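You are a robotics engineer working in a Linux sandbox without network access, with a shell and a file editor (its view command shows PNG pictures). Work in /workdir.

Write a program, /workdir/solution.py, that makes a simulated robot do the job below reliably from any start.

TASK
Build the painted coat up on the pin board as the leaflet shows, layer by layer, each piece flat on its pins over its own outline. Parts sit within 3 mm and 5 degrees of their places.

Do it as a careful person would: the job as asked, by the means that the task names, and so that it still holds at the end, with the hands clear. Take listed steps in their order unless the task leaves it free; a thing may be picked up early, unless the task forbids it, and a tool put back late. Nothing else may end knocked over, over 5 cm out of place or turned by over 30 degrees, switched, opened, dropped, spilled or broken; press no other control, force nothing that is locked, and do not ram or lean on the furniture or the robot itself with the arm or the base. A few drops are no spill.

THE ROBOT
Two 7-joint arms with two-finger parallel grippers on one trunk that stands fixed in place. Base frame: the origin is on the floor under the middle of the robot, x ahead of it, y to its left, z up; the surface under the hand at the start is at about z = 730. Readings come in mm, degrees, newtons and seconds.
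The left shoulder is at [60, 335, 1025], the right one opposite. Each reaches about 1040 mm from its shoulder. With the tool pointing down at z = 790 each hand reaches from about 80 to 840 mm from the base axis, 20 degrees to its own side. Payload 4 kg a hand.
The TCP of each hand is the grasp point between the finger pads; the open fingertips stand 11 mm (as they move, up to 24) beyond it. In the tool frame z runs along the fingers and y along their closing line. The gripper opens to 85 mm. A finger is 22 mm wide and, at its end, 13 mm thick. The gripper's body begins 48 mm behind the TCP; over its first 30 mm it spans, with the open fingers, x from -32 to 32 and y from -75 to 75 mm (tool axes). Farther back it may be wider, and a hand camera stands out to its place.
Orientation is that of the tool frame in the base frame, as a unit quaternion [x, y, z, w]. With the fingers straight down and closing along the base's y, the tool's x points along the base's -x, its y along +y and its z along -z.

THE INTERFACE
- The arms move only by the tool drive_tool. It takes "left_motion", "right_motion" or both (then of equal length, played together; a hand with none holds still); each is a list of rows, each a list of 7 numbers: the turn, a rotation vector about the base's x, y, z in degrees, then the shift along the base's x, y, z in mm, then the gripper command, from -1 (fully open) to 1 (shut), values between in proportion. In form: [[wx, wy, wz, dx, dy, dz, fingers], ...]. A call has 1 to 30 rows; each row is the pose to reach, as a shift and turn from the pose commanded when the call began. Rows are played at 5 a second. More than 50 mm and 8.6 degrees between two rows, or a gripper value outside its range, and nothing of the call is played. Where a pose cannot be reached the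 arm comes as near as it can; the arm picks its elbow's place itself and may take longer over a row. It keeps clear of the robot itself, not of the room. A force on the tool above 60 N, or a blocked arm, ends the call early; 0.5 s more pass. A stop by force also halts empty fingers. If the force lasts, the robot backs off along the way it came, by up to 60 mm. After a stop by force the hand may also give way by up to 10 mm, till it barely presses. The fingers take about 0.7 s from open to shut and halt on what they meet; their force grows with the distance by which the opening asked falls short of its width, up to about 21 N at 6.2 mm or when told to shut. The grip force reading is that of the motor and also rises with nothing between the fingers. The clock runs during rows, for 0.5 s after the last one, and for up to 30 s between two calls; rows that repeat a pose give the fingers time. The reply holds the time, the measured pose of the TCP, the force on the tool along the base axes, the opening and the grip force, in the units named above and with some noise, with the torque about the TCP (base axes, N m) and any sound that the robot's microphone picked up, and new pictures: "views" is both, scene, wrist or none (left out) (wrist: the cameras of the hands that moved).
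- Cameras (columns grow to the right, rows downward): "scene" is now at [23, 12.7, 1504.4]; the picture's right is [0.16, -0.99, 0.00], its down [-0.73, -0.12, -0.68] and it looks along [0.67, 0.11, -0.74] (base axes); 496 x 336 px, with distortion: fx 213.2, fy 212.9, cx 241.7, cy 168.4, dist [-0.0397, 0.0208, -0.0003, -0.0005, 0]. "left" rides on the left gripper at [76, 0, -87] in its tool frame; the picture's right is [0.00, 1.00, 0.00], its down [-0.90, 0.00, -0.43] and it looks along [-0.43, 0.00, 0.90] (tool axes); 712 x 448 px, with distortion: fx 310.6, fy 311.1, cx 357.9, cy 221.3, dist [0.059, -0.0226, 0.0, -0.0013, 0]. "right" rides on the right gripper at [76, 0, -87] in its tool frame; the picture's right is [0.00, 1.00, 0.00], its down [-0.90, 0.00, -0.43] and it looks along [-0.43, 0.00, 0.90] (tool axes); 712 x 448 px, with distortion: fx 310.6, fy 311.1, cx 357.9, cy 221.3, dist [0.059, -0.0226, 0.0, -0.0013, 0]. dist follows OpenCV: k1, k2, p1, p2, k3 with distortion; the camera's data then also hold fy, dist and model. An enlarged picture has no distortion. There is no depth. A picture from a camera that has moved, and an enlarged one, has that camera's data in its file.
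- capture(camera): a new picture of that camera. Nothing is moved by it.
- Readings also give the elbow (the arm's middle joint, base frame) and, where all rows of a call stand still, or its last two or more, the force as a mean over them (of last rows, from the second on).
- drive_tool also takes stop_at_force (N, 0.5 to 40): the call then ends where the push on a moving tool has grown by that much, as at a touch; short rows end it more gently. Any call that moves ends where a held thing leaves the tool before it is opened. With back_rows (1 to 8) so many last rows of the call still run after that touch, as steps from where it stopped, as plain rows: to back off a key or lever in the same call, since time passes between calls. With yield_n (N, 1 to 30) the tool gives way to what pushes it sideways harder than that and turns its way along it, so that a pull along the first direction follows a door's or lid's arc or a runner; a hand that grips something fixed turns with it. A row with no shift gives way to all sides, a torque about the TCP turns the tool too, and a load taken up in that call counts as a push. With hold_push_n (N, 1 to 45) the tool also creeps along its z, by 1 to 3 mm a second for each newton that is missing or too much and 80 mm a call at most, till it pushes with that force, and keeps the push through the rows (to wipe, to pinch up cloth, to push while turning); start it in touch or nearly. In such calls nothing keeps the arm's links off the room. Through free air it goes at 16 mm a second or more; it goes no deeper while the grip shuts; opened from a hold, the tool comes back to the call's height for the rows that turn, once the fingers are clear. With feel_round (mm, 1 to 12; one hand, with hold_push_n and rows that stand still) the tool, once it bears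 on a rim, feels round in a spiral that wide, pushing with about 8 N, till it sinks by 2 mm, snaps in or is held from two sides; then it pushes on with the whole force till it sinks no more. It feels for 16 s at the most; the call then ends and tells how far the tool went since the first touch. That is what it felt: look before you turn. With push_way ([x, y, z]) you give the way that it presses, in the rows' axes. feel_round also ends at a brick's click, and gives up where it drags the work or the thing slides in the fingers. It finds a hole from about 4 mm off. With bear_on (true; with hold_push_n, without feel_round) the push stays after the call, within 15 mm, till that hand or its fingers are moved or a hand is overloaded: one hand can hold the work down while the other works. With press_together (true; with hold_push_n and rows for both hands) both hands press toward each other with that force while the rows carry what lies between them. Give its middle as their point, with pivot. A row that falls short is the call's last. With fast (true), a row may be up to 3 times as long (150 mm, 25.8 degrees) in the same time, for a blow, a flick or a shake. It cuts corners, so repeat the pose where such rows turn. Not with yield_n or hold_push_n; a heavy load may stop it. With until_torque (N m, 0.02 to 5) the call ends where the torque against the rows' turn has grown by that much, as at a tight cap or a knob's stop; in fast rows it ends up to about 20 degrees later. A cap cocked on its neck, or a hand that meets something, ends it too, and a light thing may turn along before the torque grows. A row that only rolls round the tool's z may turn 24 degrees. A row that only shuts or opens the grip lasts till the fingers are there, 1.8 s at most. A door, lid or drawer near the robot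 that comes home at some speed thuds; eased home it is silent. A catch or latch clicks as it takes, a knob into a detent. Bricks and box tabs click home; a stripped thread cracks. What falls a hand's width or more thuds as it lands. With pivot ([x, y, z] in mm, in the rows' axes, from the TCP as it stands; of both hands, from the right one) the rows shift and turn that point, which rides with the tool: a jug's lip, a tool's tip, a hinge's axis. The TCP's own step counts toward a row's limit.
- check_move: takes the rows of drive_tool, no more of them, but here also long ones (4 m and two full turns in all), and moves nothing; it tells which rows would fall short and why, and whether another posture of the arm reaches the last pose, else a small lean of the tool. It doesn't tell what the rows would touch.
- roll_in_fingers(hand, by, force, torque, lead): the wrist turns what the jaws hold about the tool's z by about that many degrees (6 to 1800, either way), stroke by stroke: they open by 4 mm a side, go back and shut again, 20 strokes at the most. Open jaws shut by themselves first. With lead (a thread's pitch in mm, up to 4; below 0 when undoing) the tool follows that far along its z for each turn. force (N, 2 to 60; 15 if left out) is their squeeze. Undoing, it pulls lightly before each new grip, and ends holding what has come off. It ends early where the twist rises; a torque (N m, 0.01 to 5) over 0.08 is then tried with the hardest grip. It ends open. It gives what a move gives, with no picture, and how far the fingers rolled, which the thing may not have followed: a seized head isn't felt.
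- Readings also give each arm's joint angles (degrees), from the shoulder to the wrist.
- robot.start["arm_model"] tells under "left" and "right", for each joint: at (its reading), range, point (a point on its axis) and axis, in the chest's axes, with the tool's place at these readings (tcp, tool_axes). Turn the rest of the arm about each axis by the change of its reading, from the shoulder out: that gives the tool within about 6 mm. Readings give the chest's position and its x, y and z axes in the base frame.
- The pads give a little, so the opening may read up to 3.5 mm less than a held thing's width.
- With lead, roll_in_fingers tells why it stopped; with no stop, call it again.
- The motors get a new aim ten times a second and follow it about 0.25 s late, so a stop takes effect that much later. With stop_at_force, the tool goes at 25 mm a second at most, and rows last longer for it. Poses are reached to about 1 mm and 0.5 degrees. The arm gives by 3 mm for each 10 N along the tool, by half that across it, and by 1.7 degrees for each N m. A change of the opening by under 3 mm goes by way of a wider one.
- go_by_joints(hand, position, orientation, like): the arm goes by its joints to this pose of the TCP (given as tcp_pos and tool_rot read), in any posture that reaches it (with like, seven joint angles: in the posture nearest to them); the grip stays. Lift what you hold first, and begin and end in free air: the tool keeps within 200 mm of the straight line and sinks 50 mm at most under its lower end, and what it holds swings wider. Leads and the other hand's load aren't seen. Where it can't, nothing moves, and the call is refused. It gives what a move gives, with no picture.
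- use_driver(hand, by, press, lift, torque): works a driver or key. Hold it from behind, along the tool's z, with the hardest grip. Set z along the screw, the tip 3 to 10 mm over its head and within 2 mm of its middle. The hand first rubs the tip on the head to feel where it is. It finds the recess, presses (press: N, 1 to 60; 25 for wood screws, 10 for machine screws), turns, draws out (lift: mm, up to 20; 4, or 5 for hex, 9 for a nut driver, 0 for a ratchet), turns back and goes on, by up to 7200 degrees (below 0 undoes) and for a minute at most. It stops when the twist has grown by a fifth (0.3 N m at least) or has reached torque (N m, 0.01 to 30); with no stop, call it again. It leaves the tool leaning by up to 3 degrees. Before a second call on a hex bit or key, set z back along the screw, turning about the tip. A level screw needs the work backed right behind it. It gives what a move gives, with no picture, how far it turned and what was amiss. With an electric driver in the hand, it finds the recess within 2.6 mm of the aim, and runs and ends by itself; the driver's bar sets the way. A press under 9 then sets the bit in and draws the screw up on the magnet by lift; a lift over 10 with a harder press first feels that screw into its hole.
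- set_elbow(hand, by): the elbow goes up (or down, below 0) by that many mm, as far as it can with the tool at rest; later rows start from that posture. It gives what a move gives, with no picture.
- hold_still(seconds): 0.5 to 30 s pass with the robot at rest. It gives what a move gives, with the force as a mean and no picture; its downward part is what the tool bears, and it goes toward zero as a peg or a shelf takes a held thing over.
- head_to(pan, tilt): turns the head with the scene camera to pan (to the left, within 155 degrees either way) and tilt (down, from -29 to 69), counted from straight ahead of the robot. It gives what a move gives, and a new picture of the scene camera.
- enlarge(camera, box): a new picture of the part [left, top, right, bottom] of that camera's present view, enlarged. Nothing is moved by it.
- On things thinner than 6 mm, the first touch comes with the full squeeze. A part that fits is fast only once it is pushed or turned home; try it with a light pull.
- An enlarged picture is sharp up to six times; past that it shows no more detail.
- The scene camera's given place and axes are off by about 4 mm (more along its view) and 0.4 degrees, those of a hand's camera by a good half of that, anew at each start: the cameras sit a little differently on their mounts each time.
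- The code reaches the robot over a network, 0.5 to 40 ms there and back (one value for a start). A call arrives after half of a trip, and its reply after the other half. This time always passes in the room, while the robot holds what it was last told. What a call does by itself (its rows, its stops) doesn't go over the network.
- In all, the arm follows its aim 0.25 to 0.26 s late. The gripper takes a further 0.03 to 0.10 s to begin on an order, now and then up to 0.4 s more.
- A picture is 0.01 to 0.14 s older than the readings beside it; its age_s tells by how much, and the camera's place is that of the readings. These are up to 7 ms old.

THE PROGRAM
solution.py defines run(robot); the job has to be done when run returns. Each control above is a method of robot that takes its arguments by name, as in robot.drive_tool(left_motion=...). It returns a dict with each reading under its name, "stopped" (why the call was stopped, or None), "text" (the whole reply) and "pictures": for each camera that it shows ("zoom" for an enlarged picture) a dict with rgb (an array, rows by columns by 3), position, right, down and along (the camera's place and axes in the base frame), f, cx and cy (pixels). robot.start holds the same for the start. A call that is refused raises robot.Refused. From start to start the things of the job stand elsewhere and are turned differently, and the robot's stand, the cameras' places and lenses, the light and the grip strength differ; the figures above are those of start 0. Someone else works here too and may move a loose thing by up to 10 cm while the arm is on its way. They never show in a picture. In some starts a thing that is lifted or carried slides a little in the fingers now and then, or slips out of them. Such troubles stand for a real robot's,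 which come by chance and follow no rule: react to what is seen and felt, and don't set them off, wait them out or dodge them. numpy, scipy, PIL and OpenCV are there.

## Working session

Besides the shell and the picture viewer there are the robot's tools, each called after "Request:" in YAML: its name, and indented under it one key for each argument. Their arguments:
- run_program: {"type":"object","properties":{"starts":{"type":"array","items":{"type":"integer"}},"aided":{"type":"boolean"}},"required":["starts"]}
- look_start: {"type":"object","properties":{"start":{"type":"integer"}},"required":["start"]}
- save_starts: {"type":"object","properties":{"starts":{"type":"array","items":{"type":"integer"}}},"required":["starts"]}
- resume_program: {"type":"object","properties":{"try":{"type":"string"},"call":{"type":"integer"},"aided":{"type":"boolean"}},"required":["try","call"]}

Start 0 reads:
t: 0.0
left_tcp_pos: [511.4, 183.6, 1008.4]
left_tool_rot: [-0.001, 1.0, 0.0, 0.0]
left_ft_force: [0.7, -0.5, 0.1]
left_wrist_torque: [0.02, 0.02, -0.01]
left_gripper_width: 84.9
left_grip_force: 0.0
left_joint angles: [-2.9, 28.1, -33.2, 81.4, 15.5, 75.0, 148.8]
left_elbow: [255.4, 345.8, 1400.0]
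right_tcp_pos: [432.0, -157.8, 1080.8]
right_tool_rot: [0.0, 1.0, 0.0, 0.0]
right_ft_force: [0.4, 0.3, -0.3]
right_wrist_torque: [0.0, 0.02, -0.01]
right_gripper_width: 85.3
right_grip_force: 0.1
right_joint angles: [-6.8, 18.4, -44.1, 83.4, 12.8, 83.3, 142.8]
right_elbow: [186.1, -353.0, 1423.3]
chest position: [0.1, -0.1, 1024.8]
chest axes: [[1.0, 0.0004, 0.0], [-0.0004, 1.0, 0.0], [0.0, 0.0, 1.0]]
head pan, tilt: [9.2, 47.5]
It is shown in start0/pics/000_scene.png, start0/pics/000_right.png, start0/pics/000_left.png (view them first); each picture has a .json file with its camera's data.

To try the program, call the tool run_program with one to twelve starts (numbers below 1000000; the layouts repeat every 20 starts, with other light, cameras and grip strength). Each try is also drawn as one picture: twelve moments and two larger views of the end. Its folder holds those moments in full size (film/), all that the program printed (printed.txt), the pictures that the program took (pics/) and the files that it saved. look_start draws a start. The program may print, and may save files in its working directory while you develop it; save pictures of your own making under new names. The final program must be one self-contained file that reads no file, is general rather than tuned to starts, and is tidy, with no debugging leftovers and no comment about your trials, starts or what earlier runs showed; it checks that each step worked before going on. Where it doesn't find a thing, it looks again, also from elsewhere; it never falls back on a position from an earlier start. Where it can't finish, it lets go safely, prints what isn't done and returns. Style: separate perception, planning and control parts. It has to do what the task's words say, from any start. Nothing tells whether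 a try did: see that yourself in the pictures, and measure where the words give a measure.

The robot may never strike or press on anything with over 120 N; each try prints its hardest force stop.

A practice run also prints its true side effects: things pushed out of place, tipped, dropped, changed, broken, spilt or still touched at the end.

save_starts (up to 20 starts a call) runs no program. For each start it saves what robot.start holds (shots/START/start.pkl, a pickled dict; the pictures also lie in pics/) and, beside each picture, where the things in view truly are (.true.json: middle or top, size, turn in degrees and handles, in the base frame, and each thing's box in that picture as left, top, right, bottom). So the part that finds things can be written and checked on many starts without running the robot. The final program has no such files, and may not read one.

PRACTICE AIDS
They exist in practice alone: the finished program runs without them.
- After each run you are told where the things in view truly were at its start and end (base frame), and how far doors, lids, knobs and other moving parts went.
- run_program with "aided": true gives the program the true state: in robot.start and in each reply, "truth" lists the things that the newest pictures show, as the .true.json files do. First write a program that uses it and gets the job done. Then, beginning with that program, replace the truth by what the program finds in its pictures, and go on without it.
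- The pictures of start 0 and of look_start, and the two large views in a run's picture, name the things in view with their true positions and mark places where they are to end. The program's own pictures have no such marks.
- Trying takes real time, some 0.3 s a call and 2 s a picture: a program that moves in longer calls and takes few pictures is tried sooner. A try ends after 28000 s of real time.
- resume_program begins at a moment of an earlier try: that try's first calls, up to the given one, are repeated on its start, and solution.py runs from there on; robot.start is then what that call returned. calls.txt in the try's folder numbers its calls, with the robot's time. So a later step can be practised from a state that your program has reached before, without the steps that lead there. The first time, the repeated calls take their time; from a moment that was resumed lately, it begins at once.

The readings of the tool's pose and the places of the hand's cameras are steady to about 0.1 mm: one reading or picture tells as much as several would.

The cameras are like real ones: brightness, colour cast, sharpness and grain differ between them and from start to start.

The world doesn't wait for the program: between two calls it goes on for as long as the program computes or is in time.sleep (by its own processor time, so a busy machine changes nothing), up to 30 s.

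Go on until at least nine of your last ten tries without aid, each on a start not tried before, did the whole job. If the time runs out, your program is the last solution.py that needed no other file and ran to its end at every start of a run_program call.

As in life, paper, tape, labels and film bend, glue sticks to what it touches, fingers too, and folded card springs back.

```bash
cd /workdir; ls -laR . | head -50; cat start0/pics/*.json; nproc; free -g; python3 -V
```

```text
.:
total 16
drwxr-xr-x  4 agent agent 4096 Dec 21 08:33 .
drwxr-xr-x 22 root  root  4096 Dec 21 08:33 ..
drwxr-xr-x  2 agent agent 4096 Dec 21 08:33 pics
drwxr-xr-x  3 agent agent 4096 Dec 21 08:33 start0

./pics:
total 8
drwxr-xr-x 2 agent agent 4096 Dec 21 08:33 .
drwxr-xr-x 4 agent agent 4096 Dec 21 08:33 ..

./start0:
total 12
drwxr-xr-x 3 agent agent 4096 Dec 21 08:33 .
drwxr-xr-x 4 agent agent 4096 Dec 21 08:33 ..
drwxr-xr-x 2 agent agent 4096 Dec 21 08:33 pics

./start0/pics:
total 1012
drwxr-xr-x 2 agent agent   4096 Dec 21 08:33 .
drwxr-xr-x 3 agent agent   4096 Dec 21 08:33 ..
-rw-r--r-- 1 agent agent    267 Jan  1  1970 000_left.json
-rw-r--r-- 1 agent agent 395611 Jan  1  1970 000_left.png
-rw-r--r-- 1 agent agent    270 Jan  1  1970 000_right.json
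-rw-r--r-- 1 agent agent 383764 Jan  1  1970 000_right.png
-rw-r--r-- 1 agent agent    272 Jan  1  1970 000_scene.json
-rw-r--r-- 1 agent agent 232844 Jan  1  1970 000_scene.png
{"position": [434.3, 184.2, 1096.0], "right": [-0.0019, 1.0, -0.0007], "down": [0.902, 0.0021, 0.4317], "along": [0.4317, 0.0001, -0.902], "f": 310.6, "cx": 357.9, "cy": 221.3, "fy": 311.1, "dist": [0.059, -0.0226, 0.0, -0.0013, 0], "model": "radial", "age_s": 0.031}{"position": [356.6, -157.7, 1167.7], "right": [-0.0019, 1.0, -0.0001], "down": [0.9022, 0.0017, 0.4313], "along": [0.4313, 0.0008, -0.9022], "f": 310.6, "cx": 357.9, "cy": 221.3, "fy": 311.1, "dist": [0.059, -0.0226, 0.0, -0.0013, 0], "model": "radial", "age_s": 0.027}{"position": [23.0, 12.7, 1504.4], "right": [0.1595, -0.9872, 0.0], "down": [-0.7283, -0.1177, -0.675], "along": [0.6664, 0.1077, -0.7378], "f": 213.2, "cx": 241.7, "cy": 168.4, "fy": 212.9, "dist": [-0.0397, 0.0208, -0.0003, -0.0005, 0], "model": "radial", "age_s": 0.02}2
               total        used        free      shared  buff/cache   available
Mem:               3           0           3           0           0           3
Swap:              0           0           0
Python 3.13.15
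```

View /workdir/start0/pics/000_scene.png

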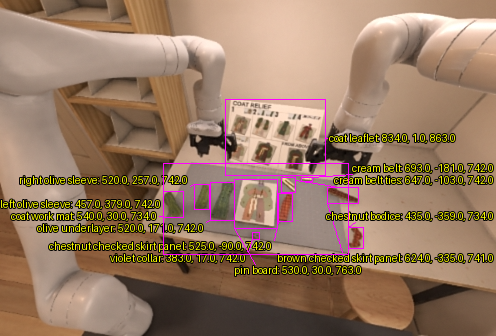

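View /workdir/start0/pics/000_left.png

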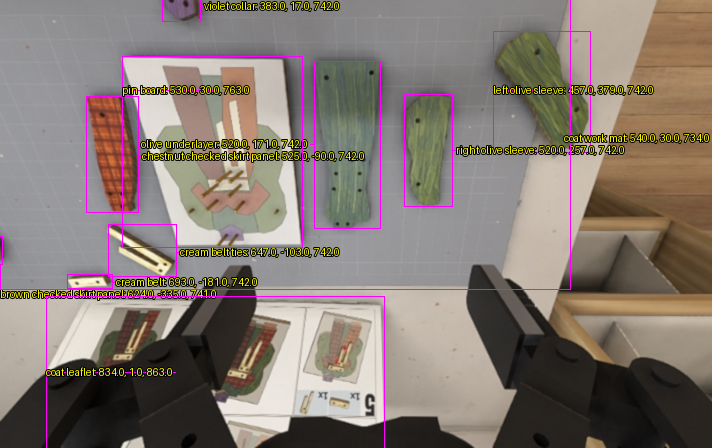

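View /workdir/start0/pics/000_right.png

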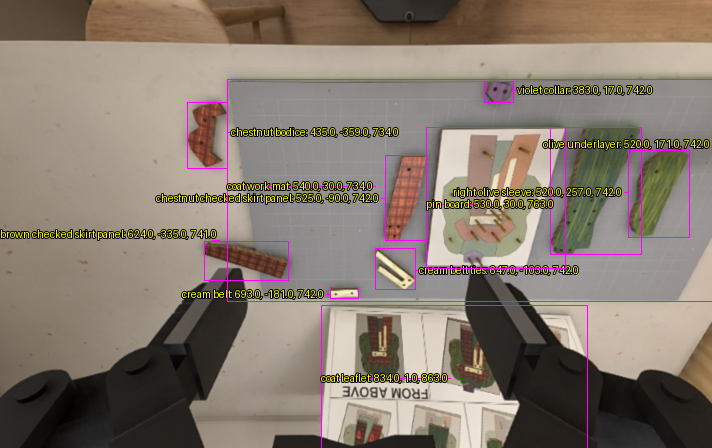

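Request:
save_starts:
  starts: [0,1,2,3,4,5,6,7,8,9,10,11,12,13,14,15,16,17,18,19]

```text
shots/0: start.pkl, pics/000_scene.true.json, pics/000_right.true.json, pics/000_left.true.json
shots/1: start.pkl, pics/000_scene.true.json, pics/000_right.true.json, pics/000_left.true.json
shots/2: start.pkl, pics/000_scene.true.json, pics/000_right.true.json, pics/000_left.true.json
shots/3: start.pkl, pics/000_scene.true.json, pics/000_right.true.json, pics/000_left.true.json
shots/4: start.pkl, pics/000_scene.true.json, pics/000_right.true.json, pics/000_left.true.json
shots/5: start.pkl, pics/000_scene.true.json, pics/000_right.true.json, pics/000_left.true.json
shots/6: start.pkl, pics/000_scene.true.json, pics/000_right.true.json, pics/000_left.true.json
shots/7: start.pkl, pics/000_scene.true.json, pics/000_right.true.json, pics/000_left.true.json
shots/8: start.pkl, pics/000_scene.true.json, pics/000_right.true.json, pics/000_left.true.json
shots/9: start.pkl, pics/000_scene.true.json, pics/000_right.true.json, pics/000_left.true.json
shots/10: start.pkl, pics/000_scene.true.json, pics/000_right.true.json, pics/000_left.true.json
shots/11: start.pkl, pics/000_scene.true.json, pics/000_right.true.json, pics/000_left.true.json
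shots/12: start.pkl, pics/000_scene.true.json, pics/000_right.true.json, pics/000_left.true.json
shots/13: start.pkl, pics/000_scene.true.json, pics/000_right.true.json, pics/000_left.true.json
shots/14: start.pkl, pics/000_scene.true.json, pics/000_right.true.json, pics/000_left.true.json
shots/15: start.pkl, pics/000_scene.true.json, pics/000_right.true.json, pics/000_left.true.json
shots/16: start.pkl, pics/000_scene.true.json, pics/000_right.true.json, pics/000_left.true.json
shots/17: start.pkl, pics/000_scene.true.json, pics/000_right.true.json, pics/000_left.true.json
shots/18: start.pkl, pics/000_scene.true.json, pics/000_right.true.json, pics/000_left.true.json
shots/19: start.pkl, pics/000_scene.true.json, pics/000_right.true.json, pics/000_left.true.json
```

Request:
look_start:
  start: 1

```text
t: 0.0
left_tcp_pos: [521.5, 152.5, 991.1]
left_tool_rot: [-0.001, 1.0, 0.0, 0.0]
left_ft_force: [0.9, -0.2, -0.4]
left_wrist_torque: [0.01, -0.02, -0.04]
left_gripper_width: 85.2
left_grip_force: 0.1
left_joint angles: [-2.0, 33.1, -39.2, 79.2, 20.9, 75.1, 141.9]
left_elbow: [285.3, 346.4, 1382.4]
right_tcp_pos: [467.6, -276.9, 1014.7]
right_tool_rot: [0.0, 1.0, 0.0, 0.0]
right_ft_force: [0.6, -0.8, -0.7]
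right_wrist_torque: [0.0, 0.01, 0.01]
right_gripper_width: 85.3
right_grip_force: 0.0
right_joint angles: [-39.9, 39.6, -83.2, 92.2, 39.5, 83.9, 133.7]
right_elbow: [256.2, -507.9, 1352.7]
chest position: [-0.0, -0.0, 1024.8]
chest axes: [[1.0, 0.0004, 0.0], [-0.0004, 1.0, 0.0], [0.0, 0.0, 1.0]]
head pan, tilt: [-2.6, 56.8]
pictures: runs/002_start1/pics/000_scene.png, runs/002_start1/pics/000_right.png, runs/002_start1/pics/000_left.png
```

```bash
cd /workdir; ls shots/0 shots/0/pics; cat shots/0/pics/000_scene.true.json; echo; cat shots/1/pics/000_scene.true.json; python3 -c "
import pickle
d=pickle.load(open('shots/0/start.pkl','rb'))
for k,v in d.items():
    if k=='pictures':
        for c,p in v.items(): print(c,{a:(b if a!='rgb' else b.shape) for a,b in p.items()})
    else: print(k,repr(v))
"; pip list 2>/dev/null
```

```text
shots/0:
pics
start.pkl

shots/0/pics:
000_left.json
000_left.png
000_left.true.json
000_right.json
000_right.png
000_right.true.json
000_scene.json
000_scene.png
000_scene.true.json
{"time_s": 0.0, "things": [{"name": "left olive sleeve", "centre": [457.0, 379.0, 742.0], "size": [48.0, 133.0, 9.0], "yaw": -45.0, "tilt": 0, "foot_top_z": [738.0, 747.0], "box": [163, 191, 183, 217]}, {"name": "right olive sleeve", "centre": [520.0, 257.0, 742.0], "size": [46.0, 125.0, 9.0], "yaw": -90.0, "tilt": 0, "foot_top_z": [738.0, 747.0], "box": [194, 184, 209, 209]}, {"name": "olive underlayer", "centre": [520.0, 171.0, 742.0], "size": [66.0, 187.0, 9.0], "yaw": -90.0, "tilt": 0, "foot_top_z": [738.0, 747.0], "box": [210, 182, 234, 220]}, {"name": "chestnut checked skirt panel", "centre": [525.0, -90.0, 742.0], "size": [48.0, 129.0, 9.0], "yaw": -91.0, "tilt": 0, "foot_top_z": [738.0, 747.0], "box": [278, 193, 292, 221]}, {"name": "brown checked skirt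 panel", "centre": [624.0, -335.0, 741.0], "size": [39.0, 129.0, 9.0], "yaw": 160.0, "tilt": 6, "foot_top_z": [730.0, 752.0], "box": [327, 187, 358, 203]}, {"name": "chestnut bodice", "centre": [435.0, -359.0, 734.0], "size": [91.0, 45.0, 9.0], "yaw": 162.0, "tilt": 0, "foot_top_z": [730.0, 739.0], "box": [348, 227, 363, 248]}, {"name": "violet collar", "centre": [383.0, 17.0, 742.0], "size": [28.0, 22.0, 9.0], "yaw": 77.0, "tilt": 0, "foot_top_z": [738.0, 747.0], "box": [252, 232, 259, 239]}, {"name": "cream belt ties", "centre": [647.0, -103.0, 742.0], "size": [26.0, 83.0, 9.0], "yaw": -40.0, "tilt": 0, "foot_top_z": [738.0, 747.0], "box": [281, 177, 295, 192]}, {"name": "cream belt", "centre": [693.0, -181.0, 742.0], "size": [46.0, 14.0, 9.0], "yaw": -86.0, "tilt": 0, "foot_top_z": [738.0, 747.0], "box": [301, 177, 312, 181]}, {"name": "pin board", "centre": [530.0, 30.0, 763.0], "size": [156.0, 210.0, 50.0], "yaw": -90.0, "tilt": 0, "foot_top_z": [738.0, 788.0], "box": [234, 179, 277, 228]}, {"name": "coat work mat", "centre": [540.0, 30.0, 734.0], "size": [700.0, 340.0, 8.0], "yaw": -90.0, "tilt": 0, "foot_top_z": [730.0, 738.0], "box": [163, 163, 348, 254]}, {"name": "coat leaflet", "centre": [834.0, 1.0, 863.0], "size": [420.0, 193.0, 265.0], "yaw": -92.0, "tilt": 0, "foot_top_z": [730.0, 995.0], "box": [225, 99, 325, 175]}]}
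{"time_s": 0.0, "things": [{"name": "left olive sleeve", "centre": [503.0, 370.0, 734.0], "size": [48.0, 133.0, 9.0], "yaw": -93.0, "tilt": 0, "foot_top_z": [730.0, 739.0], "box": [111, 158, 134, 193]}, {"name": "right olive sleeve", "centre": [400.0, 241.0, 742.0], "size": [46.0, 125.0, 9.0], "yaw": -163.0, "tilt": 0, "foot_top_z": [738.0, 747.0], "box": [135, 187, 176, 212]}, {"name": "olive underlayer", "centre": [470.0, 121.0, 742.0], "size": [66.0, 187.0, 9.0], "yaw": -90.0, "tilt": 0, "foot_top_z": [738.0, 747.0], "box": [183, 155, 206, 207]}, {"name": "chestnut checked skirt panel", "centre": [430.0, -155.0, 742.0], "size": [48.0, 129.0, 9.0], "yaw": -90.0, "tilt": 0, "foot_top_z": [738.0, 747.0], "box": [276, 168, 288, 206]}, {"name": "brown checked skirt panel", "centre": [412.0, -315.0, 742.0], "size": [39.0, 129.0, 9.0], "yaw": -175.0, "tilt": 0, "foot_top_z": [738.0, 747.0], "box": [312, 181, 352, 198]}, {"name": "chestnut bodice", "centre": [549.0, -170.0, 742.0], "size": [91.0, 45.0, 9.0], "yaw": -94.0, "tilt": 0, "foot_top_z": [738.0, 747.0], "box": [268, 150, 296, 162]}, {"name": "violet collar", "centre": [643.0, -343.0, 742.0], "size": [28.0, 22.0, 9.0], "yaw": 77.0, "tilt": 0, "foot_top_z": [738.0, 747.0], "box": [322, 131, 330, 137]}, {"name": "cream belt ties", "centre": [473.0, -405.0, 739.0], "size": [26.0, 83.0, 9.0], "yaw": 9.0, "tilt": 6, "foot_top_z": [730.0, 748.0], "box": [342, 168, 368, 178]}, {"name": "cream belt", "centre": [536.0, -343.0, 742.0], "size": [46.0, 14.0, 9.0], "yaw": -36.0, "tilt": 0, "foot_top_z": [738.0, 747.0], "box": [327, 152, 337, 163]}, {"name": "pin board", "centre": [480.0, -20.0, 763.0], "size": [156.0, 210.0, 50.0], "yaw": -90.0, "tilt": 0, "foot_top_z": [738.0, 788.0], "box": [215, 146, 266, 205]}, {"name": "coat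 work mat", "centre": [490.0, -20.0, 734.0], "size": [700.0, 340.0, 8.0], "yaw": -90.0, "tilt": 0, "foot_top_z": [730.0, 738.0], "box": [124, 131, 356, 227]}, {"name": "coat leaflet", "centre": [780.0, 22.0, 863.0], "size": [420.0, 193.0, 265.0], "yaw": -88.0, "tilt": 0, "foot_top_z": [730.0, 995.0], "box": [164, 38, 285, 134]}]}stopped None
text 't: 0.0\nleft_tcp_pos: [511.4, 183.6, 1008.4]\nleft_tool_rot: [-0.001, 1.0, 0.0, 0.0]\nleft_ft_force: [0.7, -0.5, 0.1]\nleft_wrist_torque: [0.02, 0.02, -0.01]\nleft_gripper_width: 84.9\nleft_grip_force: 0.0\nleft_joint angles: [-2.9, 28.1, -33.2, 81.4, 15.5, 75.0, 148.8]\nleft_elbow: [255.4, 345.8, 1400.0]\nright_tcp_pos: [432.0, -157.8, 1080.8]\nright_tool_rot: [0.0, 1.0, 0.0, 0.0]\nright_ft_force: [0.4, 0.3, -0.3]\nright_wrist_torque: [0.0, 0.02, -0.01]\nright_gripper_width: 85.3\nright_grip_force: 0.1\nright_joint angles: [-6.8, 18.4, -44.1, 83.4, 12.8, 83.3, 142.8]\nright_elbow: [186.1, -353.0, 1423.3]\nchest position: [0.1, -0.1, 1024.8]\nchest axes: [[1.0, 0.0004, 0.0], [-0.0004, 1.0, 0.0], [0.0, 0.0, 1.0]]\nhead pan, tilt: [9.2, 47.5]'
t 0.0
left_tcp_pos [511.4, 183.6, 1008.4]
left_tool_rot [-0.001, 1.0, 0.0, 0.0]
left_ft_force [0.7, -0.5, 0.1]
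left_wrist_torque [0.02, 0.02, -0.01]
left_gripper_width 84.9
left_grip_force 0.0
left_joint angles [-2.9, 28.1, -33.2, 81.4, 15.5, 75.0, 148.8]
left_elbow [255.4, 345.8, 1400.0]
right_tcp_pos [432.0, -157.8, 1080.8]
right_tool_rot [0.0, 1.0, 0.0, 0.0]
right_ft_force [0.4, 0.3, -0.3]
right_wrist_torque [0.0, 0.02, -0.01]
right_gripper_width 85.3
right_grip_force 0.1
right_joint angles [-6.8, 18.4, -44.1, 83.4, 12.8, 83.3, 142.8]
right_elbow [186.1, -353.0, 1423.3]
chest position [0.1, -0.1, 1024.8]
chest axes [[1.0, 0.0004, 0.0], [-0.0004, 1.0, 0.0], [0.0, 0.0, 1.0]]
head pan, tilt [9.2, 47.5]
scene {'position': array([  23. ,   12.7, 1504.4]), 'right': array([ 0.1595, -0.9872,  0.    ]), 'down': array([-0.7283, -0.1177, -0.675 ]), 'along': array([ 0.6664,  0.1077, -0.7378]), 'f': 213.2, 'cx': 241.7, 'cy': 168.4, 'fy': 212.9, 'dist': array([-0.0397,  0.0208, -0.0003, -0.0005,  0.    ]), 'model': 'radial', 'age_s': 0.02, 'rgb': (336, 496, 3)}
right {'position': array([ 356.6, -157.7, 1167.7]), 'right': array([-1.9e-03,  1.0e+00, -1.0e-04]), 'down': array([0.9022, 0.0017, 0.4313]), 'along': array([ 4.313e-01,  8.000e-04, -9.022e-01]), 'f': 310.6, 'cx': 357.9, 'cy': 221.3, 'fy': 311.1, 'dist': array([ 0.059 , -0.0226,  0.    , -0.0013,  0.    ]), 'model': 'radial', 'age_s': 0.027, 'rgb': (448, 712, 3)}
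left {'position': array([ 434.3,  184.2, 1096. ]), 'right': array([-1.9e-03,  1.0e+00, -7.0e-04]), 'down': array([0.902 , 0.0021, 0.4317]), 'along': array([ 4.317e-01,  1.000e-04, -9.020e-01]), 'f': 310.6, 'cx': 357.9, 'cy': 221.3, 'fy': 311.1, 'dist': array([ 0.059 , -0.0226,  0.    , -0.0013,  0.    ]), 'model': 'radial', 'age_s': 0.031, 'rgb': (448, 712, 3)}
arm_model {'left': {'at': [-2.9, 28.1, -33.16, 81.43, 15.47, 74.99, 148.83], 'range': [[-175.0, 175.0], [-126.0, 126.0], [-175.0, 175.0], [2.0, 145.0], [-175.0, 175.0], [-117.0, 117.0], [-175.0, 175.0]], 'point': [[60.0, 330.0, -128.4], [59.7, 335.4, 0.0], [158.4, 346.8, 185.6], [254.5, 346.3, 372.8], [424.1, 236.7, 320.6], [511.5, 183.6, 293.2], [511.5, 183.4, 125.7]], 'axis': [[0.0, 0.0, -1.0], [-0.0506, 0.9987, 0.0], [0.4704, 0.0238, 0.8821], [0.4395, 0.8605, -0.2576], [0.8268, -0.4996, -0.2585], [0.5172, 0.8559, 0.0], [0.0005, -0.0002, -1.0]], 'slides': [False, False, False, False, False, False, False], 'tcp': [511.6, 183.4, -16.3], 'tool_axes': [[-1.0, -0.0005, -0.0005], [-0.0005, 1.0, -0.0002], [0.0005, -0.0002, -1.0]]}, 'right': {'at': [-6.83, 18.44, -44.1, 83.38, 12.8, 83.3, 142.75], 'range': [[-175.0, 175.0], [-126.0, 126.0], [-175.0, 175.0], [2.0, 145.0], [-175.0, 175.0], [-117.0, 117.0], [-175.0, 175.0]], 'point': [[60.0, -330.0, -128.4], [59.4, -335.3, 0.0], [124.7, -349.6, 199.6], [187.1, -352.5, 400.6], [348.2, -222.0, 377.7], [431.9, -158.2, 365.4], [431.8, -158.0, 198.0]], 'axis': [[0.0, 0.0, 1.0], [0.119, 0.9929, 0.0], [-0.3141, 0.0376, -0.9486], [-0.57, 0.7916, 0.2202], [-0.7904, -0.6015, 0.1163], [-0.6056, 0.7958, 0.0001], [-0.0002, -0.0003, 1.0]], 'slides': [False, False, False, False, False, False, False], 'tcp': [431.8, -157.9, 55.9], 'tool_axes': [[-1.0, -0.0004, -0.0002], [-0.0004, 1.0, 0.0003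], [0.0002, 0.0003, -1.0]]}}
```

View /workdir/runs/002_start1/pics/000_scene.png

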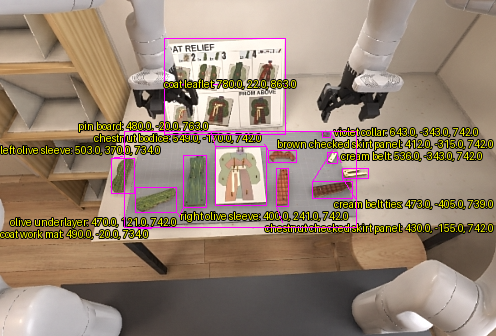

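View /workdir/runs/002_start1/pics/000_left.png

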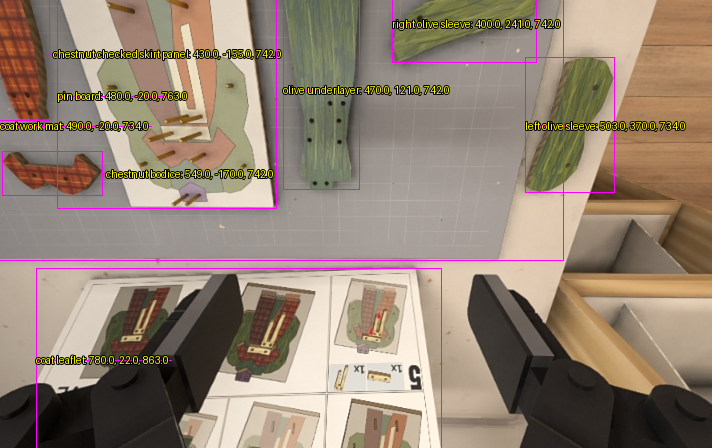

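```bash
cd /workdir; python3 -c "
import json,collections
D=collections.defaultdict(dict)
for s in range(20):
    for c in ['scene','left','right']:
        for t in json.load(open(f'shots/{s}/pics/000_{c}.true.json'))['things']:
            D[t['name']][s]=t
for n in D:
    print(n)
    for s in range(20):
        t=D[n].get(s)
        print('  ',s, None if t is None else (t['centre'],t['size'],t['yaw'],t['tilt'],t['foot_top_z']))
"; python3 -c "
import numpy,scipy,cv2,PIL;print(numpy.__version__,scipy.__version__,cv2.__version__,PIL.__version__)
import matplotlib"
```

```text
left olive sleeve
   0 ([457.0, 379.0, 742.0], [48.0, 133.0, 9.0], -45.0, 0, [738.0, 747.0])
   1 ([503.0, 370.0, 734.0], [48.0, 133.0, 9.0], -93.0, 0, [730.0, 739.0])
   2 ([413.0, 327.0, 742.0], [48.0, 133.0, 9.0], -70.0, 0, [738.0, 747.0])
   3 ([549.0, 335.0, 742.0], [48.0, 133.0, 9.0], 35.0, 7, [730.0, 754.0])
   4 ([431.0, 219.0, 742.0], [48.0, 133.0, 9.0], 39.0, 0, [738.0, 747.0])
   5 ([367.0, 399.0, 741.0], [48.0, 133.0, 9.0], 23.0, 5, [730.0, 752.0])
   6 ([392.0, 426.0, 742.0], [48.0, 133.0, 9.0], 144.0, 0, [738.0, 747.0])
   7 ([455.0, 336.0, 742.0], [48.0, 133.0, 9.0], -32.0, 8, [728.0, 756.0])
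   8 ([415.0, 232.0, 742.0], [48.0, 133.0, 9.0], 11.0, 7, [730.0, 755.0])
   9 ([331.0, 454.0, 740.0], [48.0, 133.0, 9.0], -54.0, 7, [728.0, 751.0])
   10 ([396.0, 354.0, 742.0], [48.0, 133.0, 9.0], -70.0, 0, [738.0, 747.0])
   11 ([445.0, 220.0, 742.0], [48.0, 133.0, 9.0], 14.0, 0, [738.0, 747.0])
   12 ([436.0, 317.0, 742.0], [48.0, 133.0, 9.0], -171.0, 0, [738.0, 747.0])
   13 ([334.0, 275.0, 742.0], [48.0, 133.0, 9.0], -122.0, 0, [738.0, 747.0])
   14 ([372.0, 406.0, 740.0], [48.0, 133.0, 9.0], -130.0, 6, [729.0, 751.0])
   15 ([433.0, 377.0, 742.0], [48.0, 133.0, 9.0], 177.0, 0, [738.0, 747.0])
   16 ([522.0, 347.0, 741.0], [48.0, 133.0, 9.0], -10.0, 6, [729.0, 752.0])
   17 ([402.0, 338.0, 741.0], [48.0, 133.0, 9.0], -39.0, 8, [728.0, 755.0])
   18 ([455.0, 367.0, 742.0], [48.0, 133.0, 9.0], 13.0, 0, [738.0, 747.0])
   19 ([416.0, 337.0, 741.0], [48.0, 133.0, 9.0], -69.0, 12, [727.0, 755.0])
right olive sleeve
   0 ([520.0, 257.0, 742.0], [46.0, 125.0, 9.0], -90.0, 0, [738.0, 747.0])
   1 ([400.0, 241.0, 742.0], [46.0, 125.0, 9.0], -163.0, 0, [738.0, 747.0])
   2 ([480.0, 470.0, 738.0], [46.0, 125.0, 9.0], 67.0, 9, [727.0, 748.0])
   3 ([570.0, 207.0, 742.0], [46.0, 125.0, 9.0], -90.0, 0, [738.0, 747.0])
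   4 ([420.0, 107.0, 742.0], [46.0, 125.0, 9.0], -90.0, 0, [738.0, 747.0])
   5 ([523.0, 285.0, 742.0], [46.0, 125.0, 9.0], 56.0, 0, [738.0, 747.0])
   6 ([537.0, 342.0, 742.0], [46.0, 125.0, 9.0], -104.0, 0, [738.0, 747.0])
   7 ([430.0, 204.0, 742.0], [46.0, 125.0, 9.0], 94.0, 0, [738.0, 747.0])
   8 ([420.0, 107.0, 742.0], [46.0, 125.0, 9.0], -90.0, 0, [738.0, 747.0])
   9 ([370.0, 307.0, 742.0], [46.0, 125.0, 9.0], -90.0, 0, [738.0, 747.0])
   10 ([420.0, 257.0, 742.0], [46.0, 125.0, 9.0], -90.0, 0, [738.0, 747.0])
   11 ([470.0, 107.0, 742.0], [46.0, 125.0, 9.0], -90.0, 0, [738.0, 747.0])
   12 ([470.0, 207.0, 742.0], [46.0, 125.0, 9.0], -90.0, 0, [738.0, 747.0])
   13 ([370.0, 157.0, 742.0], [46.0, 125.0, 9.0], -90.0, 0, [738.0, 747.0])
   14 ([416.0, 262.0, 742.0], [46.0, 125.0, 9.0], 85.0, 0, [738.0, 747.0])
   15 ([605.0, 262.0, 742.0], [46.0, 125.0, 9.0], 109.0, 0, [738.0, 747.0])
   16 ([378.0, 243.0, 742.0], [46.0, 125.0, 9.0], 155.0, 0, [738.0, 747.0])
   17 ([370.0, 207.0, 742.0], [46.0, 125.0, 9.0], -90.0, 0, [738.0, 747.0])
   18 ([370.0, 257.0, 742.0], [46.0, 125.0, 9.0], -90.0, 0, [738.0, 747.0])
   19 ([426.0, 221.0, 742.0], [46.0, 125.0, 9.0], 85.0, 0, [738.0, 747.0])
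olive underlayer
   0 ([520.0, 171.0, 742.0], [66.0, 187.0, 9.0], -90.0, 0, [738.0, 747.0])
   1 ([470.0, 121.0, 742.0], [66.0, 187.0, 9.0], -90.0, 0, [738.0, 747.0])
   2 ([429.0, 218.0, 742.0], [66.0, 187.0, 9.0], 81.0, 0, [738.0, 747.0])
   3 ([639.0, 136.0, 742.0], [66.0, 187.0, 9.0], 89.0, 0, [738.0, 747.0])
   4 ([420.0, 21.0, 742.0], [66.0, 187.0, 9.0], -90.0, 0, [738.0, 747.0])
   5 ([420.0, 171.0, 742.0], [66.0, 187.0, 9.0], -90.0, 0, [738.0, 747.0])
   6 ([507.0, 231.0, 742.0], [66.0, 187.0, 9.0], 94.0, 0, [738.0, 747.0])
   7 ([470.0, 121.0, 742.0], [66.0, 187.0, 9.0], -90.0, 0, [738.0, 747.0])
   8 ([420.0, 21.0, 742.0], [66.0, 187.0, 9.0], -90.0, 0, [738.0, 747.0])
   9 ([370.0, 221.0, 742.0], [66.0, 187.0, 9.0], -90.0, 0, [738.0, 747.0])
   10 ([420.0, 171.0, 742.0], [66.0, 187.0, 9.0], -90.0, 0, [738.0, 747.0])
   11 ([470.0, 21.0, 742.0], [66.0, 187.0, 9.0], -90.0, 0, [738.0, 747.0])
   12 ([470.0, 121.0, 742.0], [66.0, 187.0, 9.0], -90.0, 0, [738.0, 747.0])
   13 ([370.0, 71.0, 742.0], [66.0, 187.0, 9.0], -90.0, 0, [738.0, 747.0])
   14 ([370.0, 171.0, 742.0], [66.0, 187.0, 9.0], -90.0, 0, [738.0, 747.0])
   15 ([520.0, 171.0, 742.0], [66.0, 187.0, 9.0], -90.0, 0, [738.0, 747.0])
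   16 ([561.0, 163.0, 742.0], [66.0, 187.0, 9.0], 110.0, 0, [738.0, 747.0])
   17 ([370.0, 121.0, 742.0], [66.0, 187.0, 9.0], -90.0, 0, [738.0, 747.0])
   18 ([370.0, 171.0, 742.0], [66.0, 187.0, 9.0], -90.0, 0, [738.0, 747.0])
   19 ([470.0, 121.0, 742.0], [66.0, 187.0, 9.0], -90.0, 0, [738.0, 747.0])
chestnut checked skirt panel
   0 ([525.0, -90.0, 742.0], [48.0, 129.0, 9.0], -91.0, 0, [738.0, 747.0])
   1 ([430.0, -155.0, 742.0], [48.0, 129.0, 9.0], -90.0, 0, [738.0, 747.0])
   2 ([484.0, -215.0, 742.0], [48.0, 129.0, 9.0], -86.0, 0, [738.0, 747.0])
   3 ([530.0, -155.0, 742.0], [48.0, 129.0, 9.0], -90.0, 0, [738.0, 747.0])
   4 ([380.0, -255.0, 742.0], [48.0, 129.0, 9.0], -90.0, 0, [738.0, 747.0])
   5 ([401.0, -86.0, 742.0], [48.0, 129.0, 9.0], -91.0, 0, [738.0, 747.0])
   6 ([380.0, -55.0, 742.0], [48.0, 129.0, 9.0], -90.0, 0, [738.0, 747.0])
   7 ([461.0, -213.0, 742.0], [48.0, 129.0, 9.0], 103.0, 0, [738.0, 747.0])
   8 ([469.0, -295.0, 742.0], [48.0, 129.0, 9.0], -120.0, 0, [738.0, 747.0])
   9 ([330.0, -55.0, 742.0], [48.0, 129.0, 9.0], -90.0, 0, [738.0, 747.0])
   10 ([337.0, -162.0, 742.0], [48.0, 129.0, 9.0], 138.0, 0, [738.0, 747.0])
   11 ([430.0, -255.0, 742.0], [48.0, 129.0, 9.0], -90.0, 0, [738.0, 747.0])
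   12 ([623.0, -389.0, 738.0], [48.0, 129.0, 9.0], 95.0, 13, [727.0, 749.0])
   13 ([330.0, -205.0, 742.0], [48.0, 129.0, 9.0], -90.0, 0, [738.0, 747.0])
   14 ([330.0, -105.0, 742.0], [48.0, 129.0, 9.0], -90.0, 0, [738.0, 747.0])
   15 ([480.0, -105.0, 742.0], [48.0, 129.0, 9.0], -90.0, 0, [738.0, 747.0])
   16 ([385.0, -407.0, 739.0], [48.0, 129.0, 9.0], 53.0, 5, [730.0, 749.0])
   17 ([429.0, -160.0, 742.0], [48.0, 129.0, 9.0], -76.0, 0, [738.0, 747.0])
   18 ([330.0, -105.0, 742.0], [48.0, 129.0, 9.0], -90.0, 0, [738.0, 747.0])
   19 ([430.0, -155.0, 742.0], [48.0, 129.0, 9.0], -90.0, 0, [738.0, 747.0])
brown checked skirt panel
   0 ([624.0, -335.0, 741.0], [39.0, 129.0, 9.0], 160.0, 6, [730.0, 752.0])
   1 ([412.0, -315.0, 742.0], [39.0, 129.0, 9.0], -175.0, 0, [738.0, 747.0])
   2 ([430.0, -132.0, 742.0], [39.0, 129.0, 9.0], -90.0, 0, [738.0, 747.0])
   3 ([461.0, -336.0, 742.0], [39.0, 129.0, 9.0], -14.0, 0, [738.0, 747.0])
   4 ([380.0, -332.0, 742.0], [39.0, 129.0, 9.0], -90.0, 0, [738.0, 747.0])
   5 ([291.0, -326.0, 742.0], [39.0, 129.0, 9.0], -174.0, 7, [730.0, 754.0])
   6 ([380.0, -132.0, 742.0], [39.0, 129.0, 9.0], -90.0, 0, [738.0, 747.0])
   7 ([442.0, -292.0, 742.0], [39.0, 129.0, 9.0], 93.0, 0, [738.0, 747.0])
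   8 ([563.0, -416.0, 742.0], [39.0, 129.0, 9.0], 68.0, 0, [738.0, 747.0])
   9 ([330.0, -132.0, 742.0], [39.0, 129.0, 9.0], -90.0, 0, [738.0, 747.0])
   10 ([462.0, -383.0, 734.0], [39.0, 129.0, 9.0], 33.0, 0, [730.0, 739.0])
   11 ([507.0, -426.0, 742.0], [39.0, 129.0, 9.0], -16.0, 0, [738.0, 747.0])
   12 ([446.0, -154.0, 742.0], [39.0, 129.0, 9.0], 93.0, 0, [738.0, 747.0])
   13 ([470.0, -399.0, 742.0], [39.0, 129.0, 9.0], -164.0, 0, [738.0, 747.0])
   14 ([276.0, -231.0, 742.0], [39.0, 129.0, 9.0], -161.0, 0, [738.0, 747.0])
   15 ([434.0, -210.0, 742.0], [39.0, 129.0, 9.0], 102.0, 0, [738.0, 747.0])
   16 ([352.0, -213.0, 742.0], [39.0, 129.0, 9.0], 0.0, 0, [738.0, 747.0])
   17 ([330.0, -232.0, 742.0], [39.0, 129.0, 9.0], -90.0, 0, [738.0, 747.0])
   18 ([335.0, -364.0, 739.0], [39.0, 129.0, 9.0], -175.0, 4, [730.0, 749.0])
   19 ([430.0, -232.0, 742.0], [39.0, 129.0, 9.0], -90.0, 0, [738.0, 747.0])
chestnut bodice
   0 ([435.0, -359.0, 734.0], [91.0, 45.0, 9.0], 162.0, 0, [730.0, 739.0])
   1 ([549.0, -170.0, 742.0], [91.0, 45.0, 9.0], -94.0, 0, [738.0, 747.0])
   2 ([624.0, -130.0, 742.0], [91.0, 45.0, 9.0], -80.0, 0, [738.0, 747.0])
   3 ([689.0, -349.0, 742.0], [91.0, 45.0, 9.0], 162.0, 0, [738.0, 747.0])
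   4 ([472.0, -499.0, 739.0], [91.0, 45.0, 9.0], 93.0, 6, [730.0, 749.0])
   5 ([525.0, -230.0, 742.0], [91.0, 45.0, 9.0], -90.0, 0, [738.0, 747.0])
   6 ([609.0, -203.0, 742.0], [91.0, 45.0, 9.0], 7.0, 0, [738.0, 747.0])
   7 ([670.0, -287.0, 741.0], [91.0, 45.0, 9.0], -151.0, 10, [728.0, 754.0])
   8 ([579.0, -197.0, 742.0], [91.0, 45.0, 9.0], -90.0, 0, [738.0, 747.0])
   9 ([545.0, -182.0, 742.0], [91.0, 45.0, 9.0], 16.0, 0, [738.0, 747.0])
   10 ([522.0, -140.0, 742.0], [91.0, 45.0, 9.0], 45.0, 0, [738.0, 747.0])
   11 ([610.0, -349.0, 742.0], [91.0, 45.0, 9.0], -132.0, 0, [738.0, 747.0])
   12 ([624.0, -174.0, 742.0], [91.0, 45.0, 9.0], 97.0, 0, [738.0, 747.0])
   13 ([518.0, -231.0, 742.0], [91.0, 45.0, 9.0], 93.0, 0, [738.0, 747.0])
   14 ([533.0, -139.0, 742.0], [91.0, 45.0, 9.0], -83.0, 0, [738.0, 747.0])
   15 ([648.0, -222.0, 742.0], [91.0, 45.0, 9.0], -78.0, 0, [738.0, 747.0])
   16 ([544.0, -340.0, 742.0], [91.0, 45.0, 9.0], 31.0, 0, [738.0, 747.0])
   17 ([419.0, -350.0, 742.0], [91.0, 45.0, 9.0], 106.0, 0, [738.0, 747.0])
   18 ([552.0, -232.0, 742.0], [91.0, 45.0, 9.0], -159.0, 0, [738.0, 747.0])
   19 ([556.0, -420.0, 734.0], [91.0, 45.0, 9.0], -25.0, 0, [730.0, 739.0])
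violet collar
   0 ([383.0, 17.0, 742.0], [28.0, 22.0, 9.0], 77.0, 0, [738.0, 747.0])
   1 ([643.0, -343.0, 742.0], [28.0, 22.0, 9.0], 77.0, 0, [738.0, 747.0])
   2 ([342.0, -264.0, 742.0], [28.0, 22.0, 9.0], 167.0, 0, [738.0, 747.0])
   3 ([703.0, -265.0, 742.0], [28.0, 22.0, 9.0], -19.0, 0, [738.0, 747.0])
   4 ([436.0, -416.0, 742.0], [28.0, 22.0, 9.0], -171.0, 0, [738.0, 747.0])
   5 ([471.0, -216.0, 742.0], [28.0, 22.0, 9.0], -103.0, 0, [738.0, 747.0])
   6 ([544.0, -264.0, 742.0], [28.0, 22.0, 9.0], 31.0, 0, [738.0, 747.0])
   7 ([330.0, -71.0, 742.0], [28.0, 22.0, 9.0], -61.0, 0, [738.0, 747.0])
   8 ([373.0, -346.0, 742.0], [28.0, 22.0, 9.0], -106.0, 0, [738.0, 747.0])
   9 ([504.0, -87.0, 742.0], [28.0, 22.0, 9.0], -114.0, 0, [738.0, 747.0])
   10 ([588.0, -219.0, 742.0], [28.0, 22.0, 9.0], 40.0, 0, [738.0, 747.0])
   11 ([644.0, -250.0, 742.0], [28.0, 22.0, 9.0], -95.0, 0, [738.0, 747.0])
   12 ([609.0, 91.0, 742.0], [28.0, 22.0, 9.0], -149.0, 0, [738.0, 747.0])
   13 ([537.0, -138.0, 742.0], [28.0, 22.0, 9.0], 106.0, 0, [738.0, 747.0])
   14 ([244.0, -50.0, 742.0], [28.0, 22.0, 9.0], 151.0, 0, [738.0, 747.0])
   15 ([674.0, 31.0, 742.0], [28.0, 22.0, 9.0], -72.0, 0, [738.0, 747.0])
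   16 ([518.0, -262.0, 742.0], [28.0, 22.0, 9.0], -171.0, 0, [738.0, 747.0])
   17 ([437.0, -249.0, 742.0], [28.0, 22.0, 9.0], 21.0, 0, [738.0, 747.0])
   18 ([436.0, -170.0, 742.0], [28.0, 22.0, 9.0], 38.0, 0, [738.0, 747.0])
   19 ([461.0, -329.0, 742.0], [28.0, 22.0, 9.0], -70.0, 0, [738.0, 747.0])
cream belt ties
   0 ([647.0, -103.0, 742.0], [26.0, 83.0, 9.0], -40.0, 0, [738.0, 747.0])
   1 ([473.0, -405.0, 739.0], [26.0, 83.0, 9.0], 9.0, 6, [730.0, 748.0])
   2 ([425.0, -344.0, 734.0], [26.0, 83.0, 9.0], -5.0, 0, [730.0, 739.0])
   3 ([557.0, -391.0, 740.0], [26.0, 83.0, 9.0], 14.0, 7, [730.0, 750.0])
   4 ([544.0, -266.0, 742.0], [26.0, 83.0, 9.0], 146.0, 0, [738.0, 747.0])
   5 ([436.0, -301.0, 742.0], [26.0, 83.0, 9.0], 80.0, 0, [738.0, 747.0])
   6 ([437.0, -261.0, 742.0], [26.0, 83.0, 9.0], -113.0, 0, [738.0, 747.0])
   7 ([516.0, -435.0, 734.0], [26.0, 83.0, 9.0], 116.0, 0, [730.0, 739.0])
   8 ([362.0, -477.0, 741.0], [26.0, 83.0, 9.0], -41.0, 15, [726.0, 755.0])
   9 ([461.0, -324.0, 734.0], [26.0, 83.0, 9.0], -155.0, 0, [730.0, 739.0])
   10 ([282.0, -291.0, 742.0], [26.0, 83.0, 9.0], 12.0, 0, [738.0, 747.0])
   11 ([424.0, -483.0, 741.0], [26.0, 83.0, 9.0], 4.0, 8, [730.0, 751.0])
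   12 ([379.0, -376.0, 740.0], [26.0, 83.0, 9.0], -113.0, 28, [730.0, 750.0])
   13 ([284.0, -334.0, 742.0], [26.0, 83.0, 9.0], -84.0, 0, [738.0, 747.0])
   14 ([411.0, -335.0, 739.0], [26.0, 83.0, 9.0], 80.0, 26, [729.0, 750.0])
   15 ([602.0, -356.0, 739.0], [26.0, 83.0, 9.0], 168.0, 6, [730.0, 747.0])
   16 ([478.0, -162.0, 742.0], [26.0, 83.0, 9.0], -19.0, 0, [738.0, 747.0])
   17 ([242.0, -341.0, 742.0], [26.0, 83.0, 9.0], 158.0, 0, [738.0, 747.0])
   18 ([275.0, -201.0, 742.0], [26.0, 83.0, 9.0], 20.0, 0, [738.0, 747.0])
   19 ([373.0, -282.0, 742.0], [26.0, 83.0, 9.0], 87.0, 0, [738.0, 747.0])
cream belt
   0 ([693.0, -181.0, 742.0], [46.0, 14.0, 9.0], -86.0, 0, [738.0, 747.0])
   1 ([536.0, -343.0, 742.0], [46.0, 14.0, 9.0], -36.0, 0, [738.0, 747.0])
   2 ([508.0, -309.0, 734.0], [46.0, 14.0, 9.0], -174.0, 0, [730.0, 739.0])
   3 ([739.0, -141.0, 742.0], [46.0, 14.0, 9.0], 102.0, 0, [738.0, 747.0])
   4 ([597.0, -406.0, 742.0], [46.0, 14.0, 9.0], 121.0, 0, [738.0, 747.0])
   5 ([616.0, -266.0, 741.0], [46.0, 14.0, 9.0], -41.0, 18, [730.0, 752.0])
   6 ([576.0, 1.0, 742.0], [46.0, 14.0, 9.0], 119.0, 0, [738.0, 747.0])
   7 ([337.0, -303.0, 742.0], [46.0, 14.0, 9.0], -68.0, 0, [738.0, 747.0])
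   8 ([329.0, -254.0, 742.0], [46.0, 14.0, 9.0], -68.0, 0, [738.0, 747.0])
   9 ([353.0, -264.0, 742.0], [46.0, 14.0, 9.0], -35.0, 0, [738.0, 747.0])
   10 ([441.0, -240.0, 742.0], [46.0, 14.0, 9.0], 83.0, 0, [738.0, 747.0])
   11 ([352.0, -420.0, 742.0], [46.0, 14.0, 9.0], 54.0, 0, [738.0, 747.0])
   12 ([529.0, -269.0, 742.0], [46.0, 14.0, 9.0], -77.0, 0, [738.0, 747.0])
   13 ([298.0, -475.0, 734.0], [46.0, 14.0, 9.0], 106.0, 0, [730.0, 739.0])
   14 ([428.0, -129.0, 742.0], [46.0, 14.0, 9.0], -134.0, 0, [738.0, 747.0])
   15 ([496.0, -388.0, 734.0], [46.0, 14.0, 9.0], 25.0, 0, [730.0, 739.0])
   16 ([644.0, -320.0, 742.0], [46.0, 14.0, 9.0], -109.0, 0, [738.0, 747.0])
   17 ([499.0, -383.0, 737.0], [46.0, 14.0, 9.0], 9.0, 90, [730.0, 744.0])
   18 ([384.0, -214.0, 742.0], [46.0, 14.0, 9.0], 83.0, 0, [738.0, 747.0])
   19 ([626.0, -57.0, 742.0], [46.0, 14.0, 9.0], -153.0, 0, [738.0, 747.0])
pin board
   0 ([530.0, 30.0, 763.0], [156.0, 210.0, 50.0], -90.0, 0, [738.0, 788.0])
   1 ([480.0, -20.0, 763.0], [156.0, 210.0, 50.0], -90.0, 0, [738.0, 788.0])
   2 ([480.0, 80.0, 763.0], [156.0, 210.0, 50.0], -90.0, 0, [738.0, 788.0])
   3 ([580.0, -20.0, 763.0], [156.0, 210.0, 50.0], -90.0, 0, [738.0, 788.0])
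   4 ([430.0, -120.0, 763.0], [156.0, 210.0, 50.0], -90.0, 0, [738.0, 788.0])
   5 ([430.0, 30.0, 763.0], [156.0, 210.0, 50.0], -90.0, 0, [738.0, 788.0])
   6 ([430.0, 80.0, 763.0], [156.0, 210.0, 50.0], -90.0, 0, [738.0, 788.0])
   7 ([480.0, -20.0, 763.0], [156.0, 210.0, 50.0], -90.0, 0, [738.0, 788.0])
   8 ([430.0, -120.0, 763.0], [156.0, 210.0, 50.0], -90.0, 0, [738.0, 788.0])
   9 ([380.0, 80.0, 763.0], [156.0, 210.0, 50.0], -90.0, 0, [738.0, 788.0])
   10 ([430.0, 30.0, 763.0], [156.0, 210.0, 50.0], -90.0, 0, [738.0, 788.0])
   11 ([480.0, -120.0, 763.0], [156.0, 210.0, 50.0], -90.0, 0, [738.0, 788.0])
   12 ([480.0, -20.0, 763.0], [156.0, 210.0, 50.0], -90.0, 0, [738.0, 788.0])
   13 ([380.0, -70.0, 763.0], [156.0, 210.0, 50.0], -90.0, 0, [738.0, 788.0])
   14 ([380.0, 30.0, 763.0], [156.0, 210.0, 50.0], -90.0, 0, [738.0, 788.0])
   15 ([530.0, 30.0, 763.0], [156.0, 210.0, 50.0], -90.0, 0, [738.0, 788.0])
   16 ([480.0, -20.0, 763.0], [156.0, 210.0, 50.0], -90.0, 0, [738.0, 788.0])
   17 ([380.0, -20.0, 763.0], [156.0, 210.0, 50.0], -90.0, 0, [738.0, 788.0])
   18 ([380.0, 30.0, 763.0], [156.0, 210.0, 50.0], -90.0, 0, [738.0, 788.0])
   19 ([480.0, -20.0, 763.0], [156.0, 210.0, 50.0], -90.0, 0, [738.0, 788.0])
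coat work mat
   0 ([540.0, 30.0, 734.0], [700.0, 340.0, 8.0], -90.0, 0, [730.0, 738.0])
   1 ([490.0, -20.0, 734.0], [700.0, 340.0, 8.0], -90.0, 0, [730.0, 738.0])
   2 ([490.0, 80.0, 734.0], [700.0, 340.0, 8.0], -90.0, 0, [730.0, 738.0])
   3 ([590.0, -20.0, 734.0], [700.0, 340.0, 8.0], -90.0, 0, [730.0, 738.0])
   4 ([440.0, -120.0, 734.0], [700.0, 340.0, 8.0], -90.0, 0, [730.0, 738.0])
   5 ([440.0, 30.0, 734.0], [700.0, 340.0, 8.0], -90.0, 0, [730.0, 738.0])
   6 ([440.0, 80.0, 734.0], [700.0, 340.0, 8.0], -90.0, 0, [730.0, 738.0])
   7 ([490.0, -20.0, 734.0], [700.0, 340.0, 8.0], -90.0, 0, [730.0, 738.0])
   8 ([440.0, -120.0, 734.0], [700.0, 340.0, 8.0], -90.0, 0, [730.0, 738.0])
   9 ([390.0, 80.0, 734.0], [700.0, 340.0, 8.0], -90.0, 0, [730.0, 738.0])
   10 ([440.0, 30.0, 734.0], [700.0, 340.0, 8.0], -90.0, 0, [730.0, 738.0])
   11 ([490.0, -120.0, 734.0], [700.0, 340.0, 8.0], -90.0, 0, [730.0, 738.0])
   12 ([490.0, -20.0, 734.0], [700.0, 340.0, 8.0], -90.0, 0, [730.0, 738.0])
   13 ([390.0, -70.0, 734.0], [700.0, 340.0, 8.0], -90.0, 0, [730.0, 738.0])
   14 ([390.0, 30.0, 734.0], [700.0, 340.0, 8.0], -90.0, 0, [730.0, 738.0])
   15 ([540.0, 30.0, 734.0], [700.0, 340.0, 8.0], -90.0, 0, [730.0, 738.0])
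   16 ([490.0, -20.0, 734.0], [700.0, 340.0, 8.0], -90.0, 0, [730.0, 738.0])
   17 ([390.0, -20.0, 734.0], [700.0, 340.0, 8.0], -90.0, 0, [730.0, 738.0])
   18 ([390.0, 30.0, 734.0], [700.0, 340.0, 8.0], -90.0, 0, [730.0, 738.0])
   19 ([490.0, -20.0, 734.0], [700.0, 340.0, 8.0], -90.0, 0, [730.0, 738.0])
coat leaflet
   0 ([834.0, 1.0, 863.0], [420.0, 193.0, 265.0], -92.0, 0, [730.0, 995.0])
   1 ([780.0, 22.0, 863.0], [420.0, 193.0, 265.0], -88.0, 0, [730.0, 995.0])
   2 ([795.0, 54.0, 863.0], [420.0, 193.0, 265.0], -88.0, 0, [730.0, 995.0])
   3 None
   4 ([760.0, -129.0, 863.0], [420.0, 193.0, 265.0], -92.0, 0, [730.0, 995.0])
   5 ([759.0, 71.0, 863.0], [420.0, 193.0, 265.0], -88.0, 0, [730.0, 995.0])
   6 ([763.0, 68.0, 863.0], [420.0, 193.0, 265.0], -81.0, 0, [730.0, 995.0])
   7 ([789.0, 18.0, 863.0], [420.0, 193.0, 265.0], -88.0, 0, [730.0, 995.0])
   8 ([749.0, -125.0, 863.0], [420.0, 193.0, 265.0], -98.0, 0, [730.0, 995.0])
   9 ([709.0, 164.0, 863.0], [420.0, 193.0, 265.0], -98.0, 0, [730.0, 995.0])
   10 ([725.0, 62.0, 863.0], [420.0, 193.0, 265.0], -91.0, 0, [730.0, 995.0])
   11 ([804.0, -75.0, 863.0], [420.0, 193.0, 265.0], -84.0, 0, [730.0, 995.0])
   12 ([809.0, 24.0, 863.0], [420.0, 193.0, 265.0], -79.0, 0, [730.0, 995.0])
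   13 ([712.0, -29.0, 863.0], [420.0, 193.0, 265.0], -88.0, 0, [730.0, 995.0])
   14 ([691.0, 30.0, 863.0], [420.0, 193.0, 265.0], -94.0, 0, [730.0, 995.0])
   15 ([853.0, 11.0, 863.0], [420.0, 193.0, 265.0], -98.0, 0, [730.0, 995.0])
   16 ([814.0, -24.0, 863.0], [420.0, 193.0, 265.0], -94.0, 0, [730.0, 995.0])
   17 ([706.0, -105.0, 863.0], [420.0, 193.0, 265.0], -97.0, 0, [730.0, 995.0])
   18 ([706.0, 64.0, 863.0], [420.0, 193.0, 265.0], -81.0, 0, [730.0, 995.0])
   19 None
2.3.5 1.16.1 4.12.0 12.3.0Traceback (most recent call last):
  File "<string>", line 3, in <module>
    import matplotlib
ModuleNotFoundError: No module named 'matplotlib'
```

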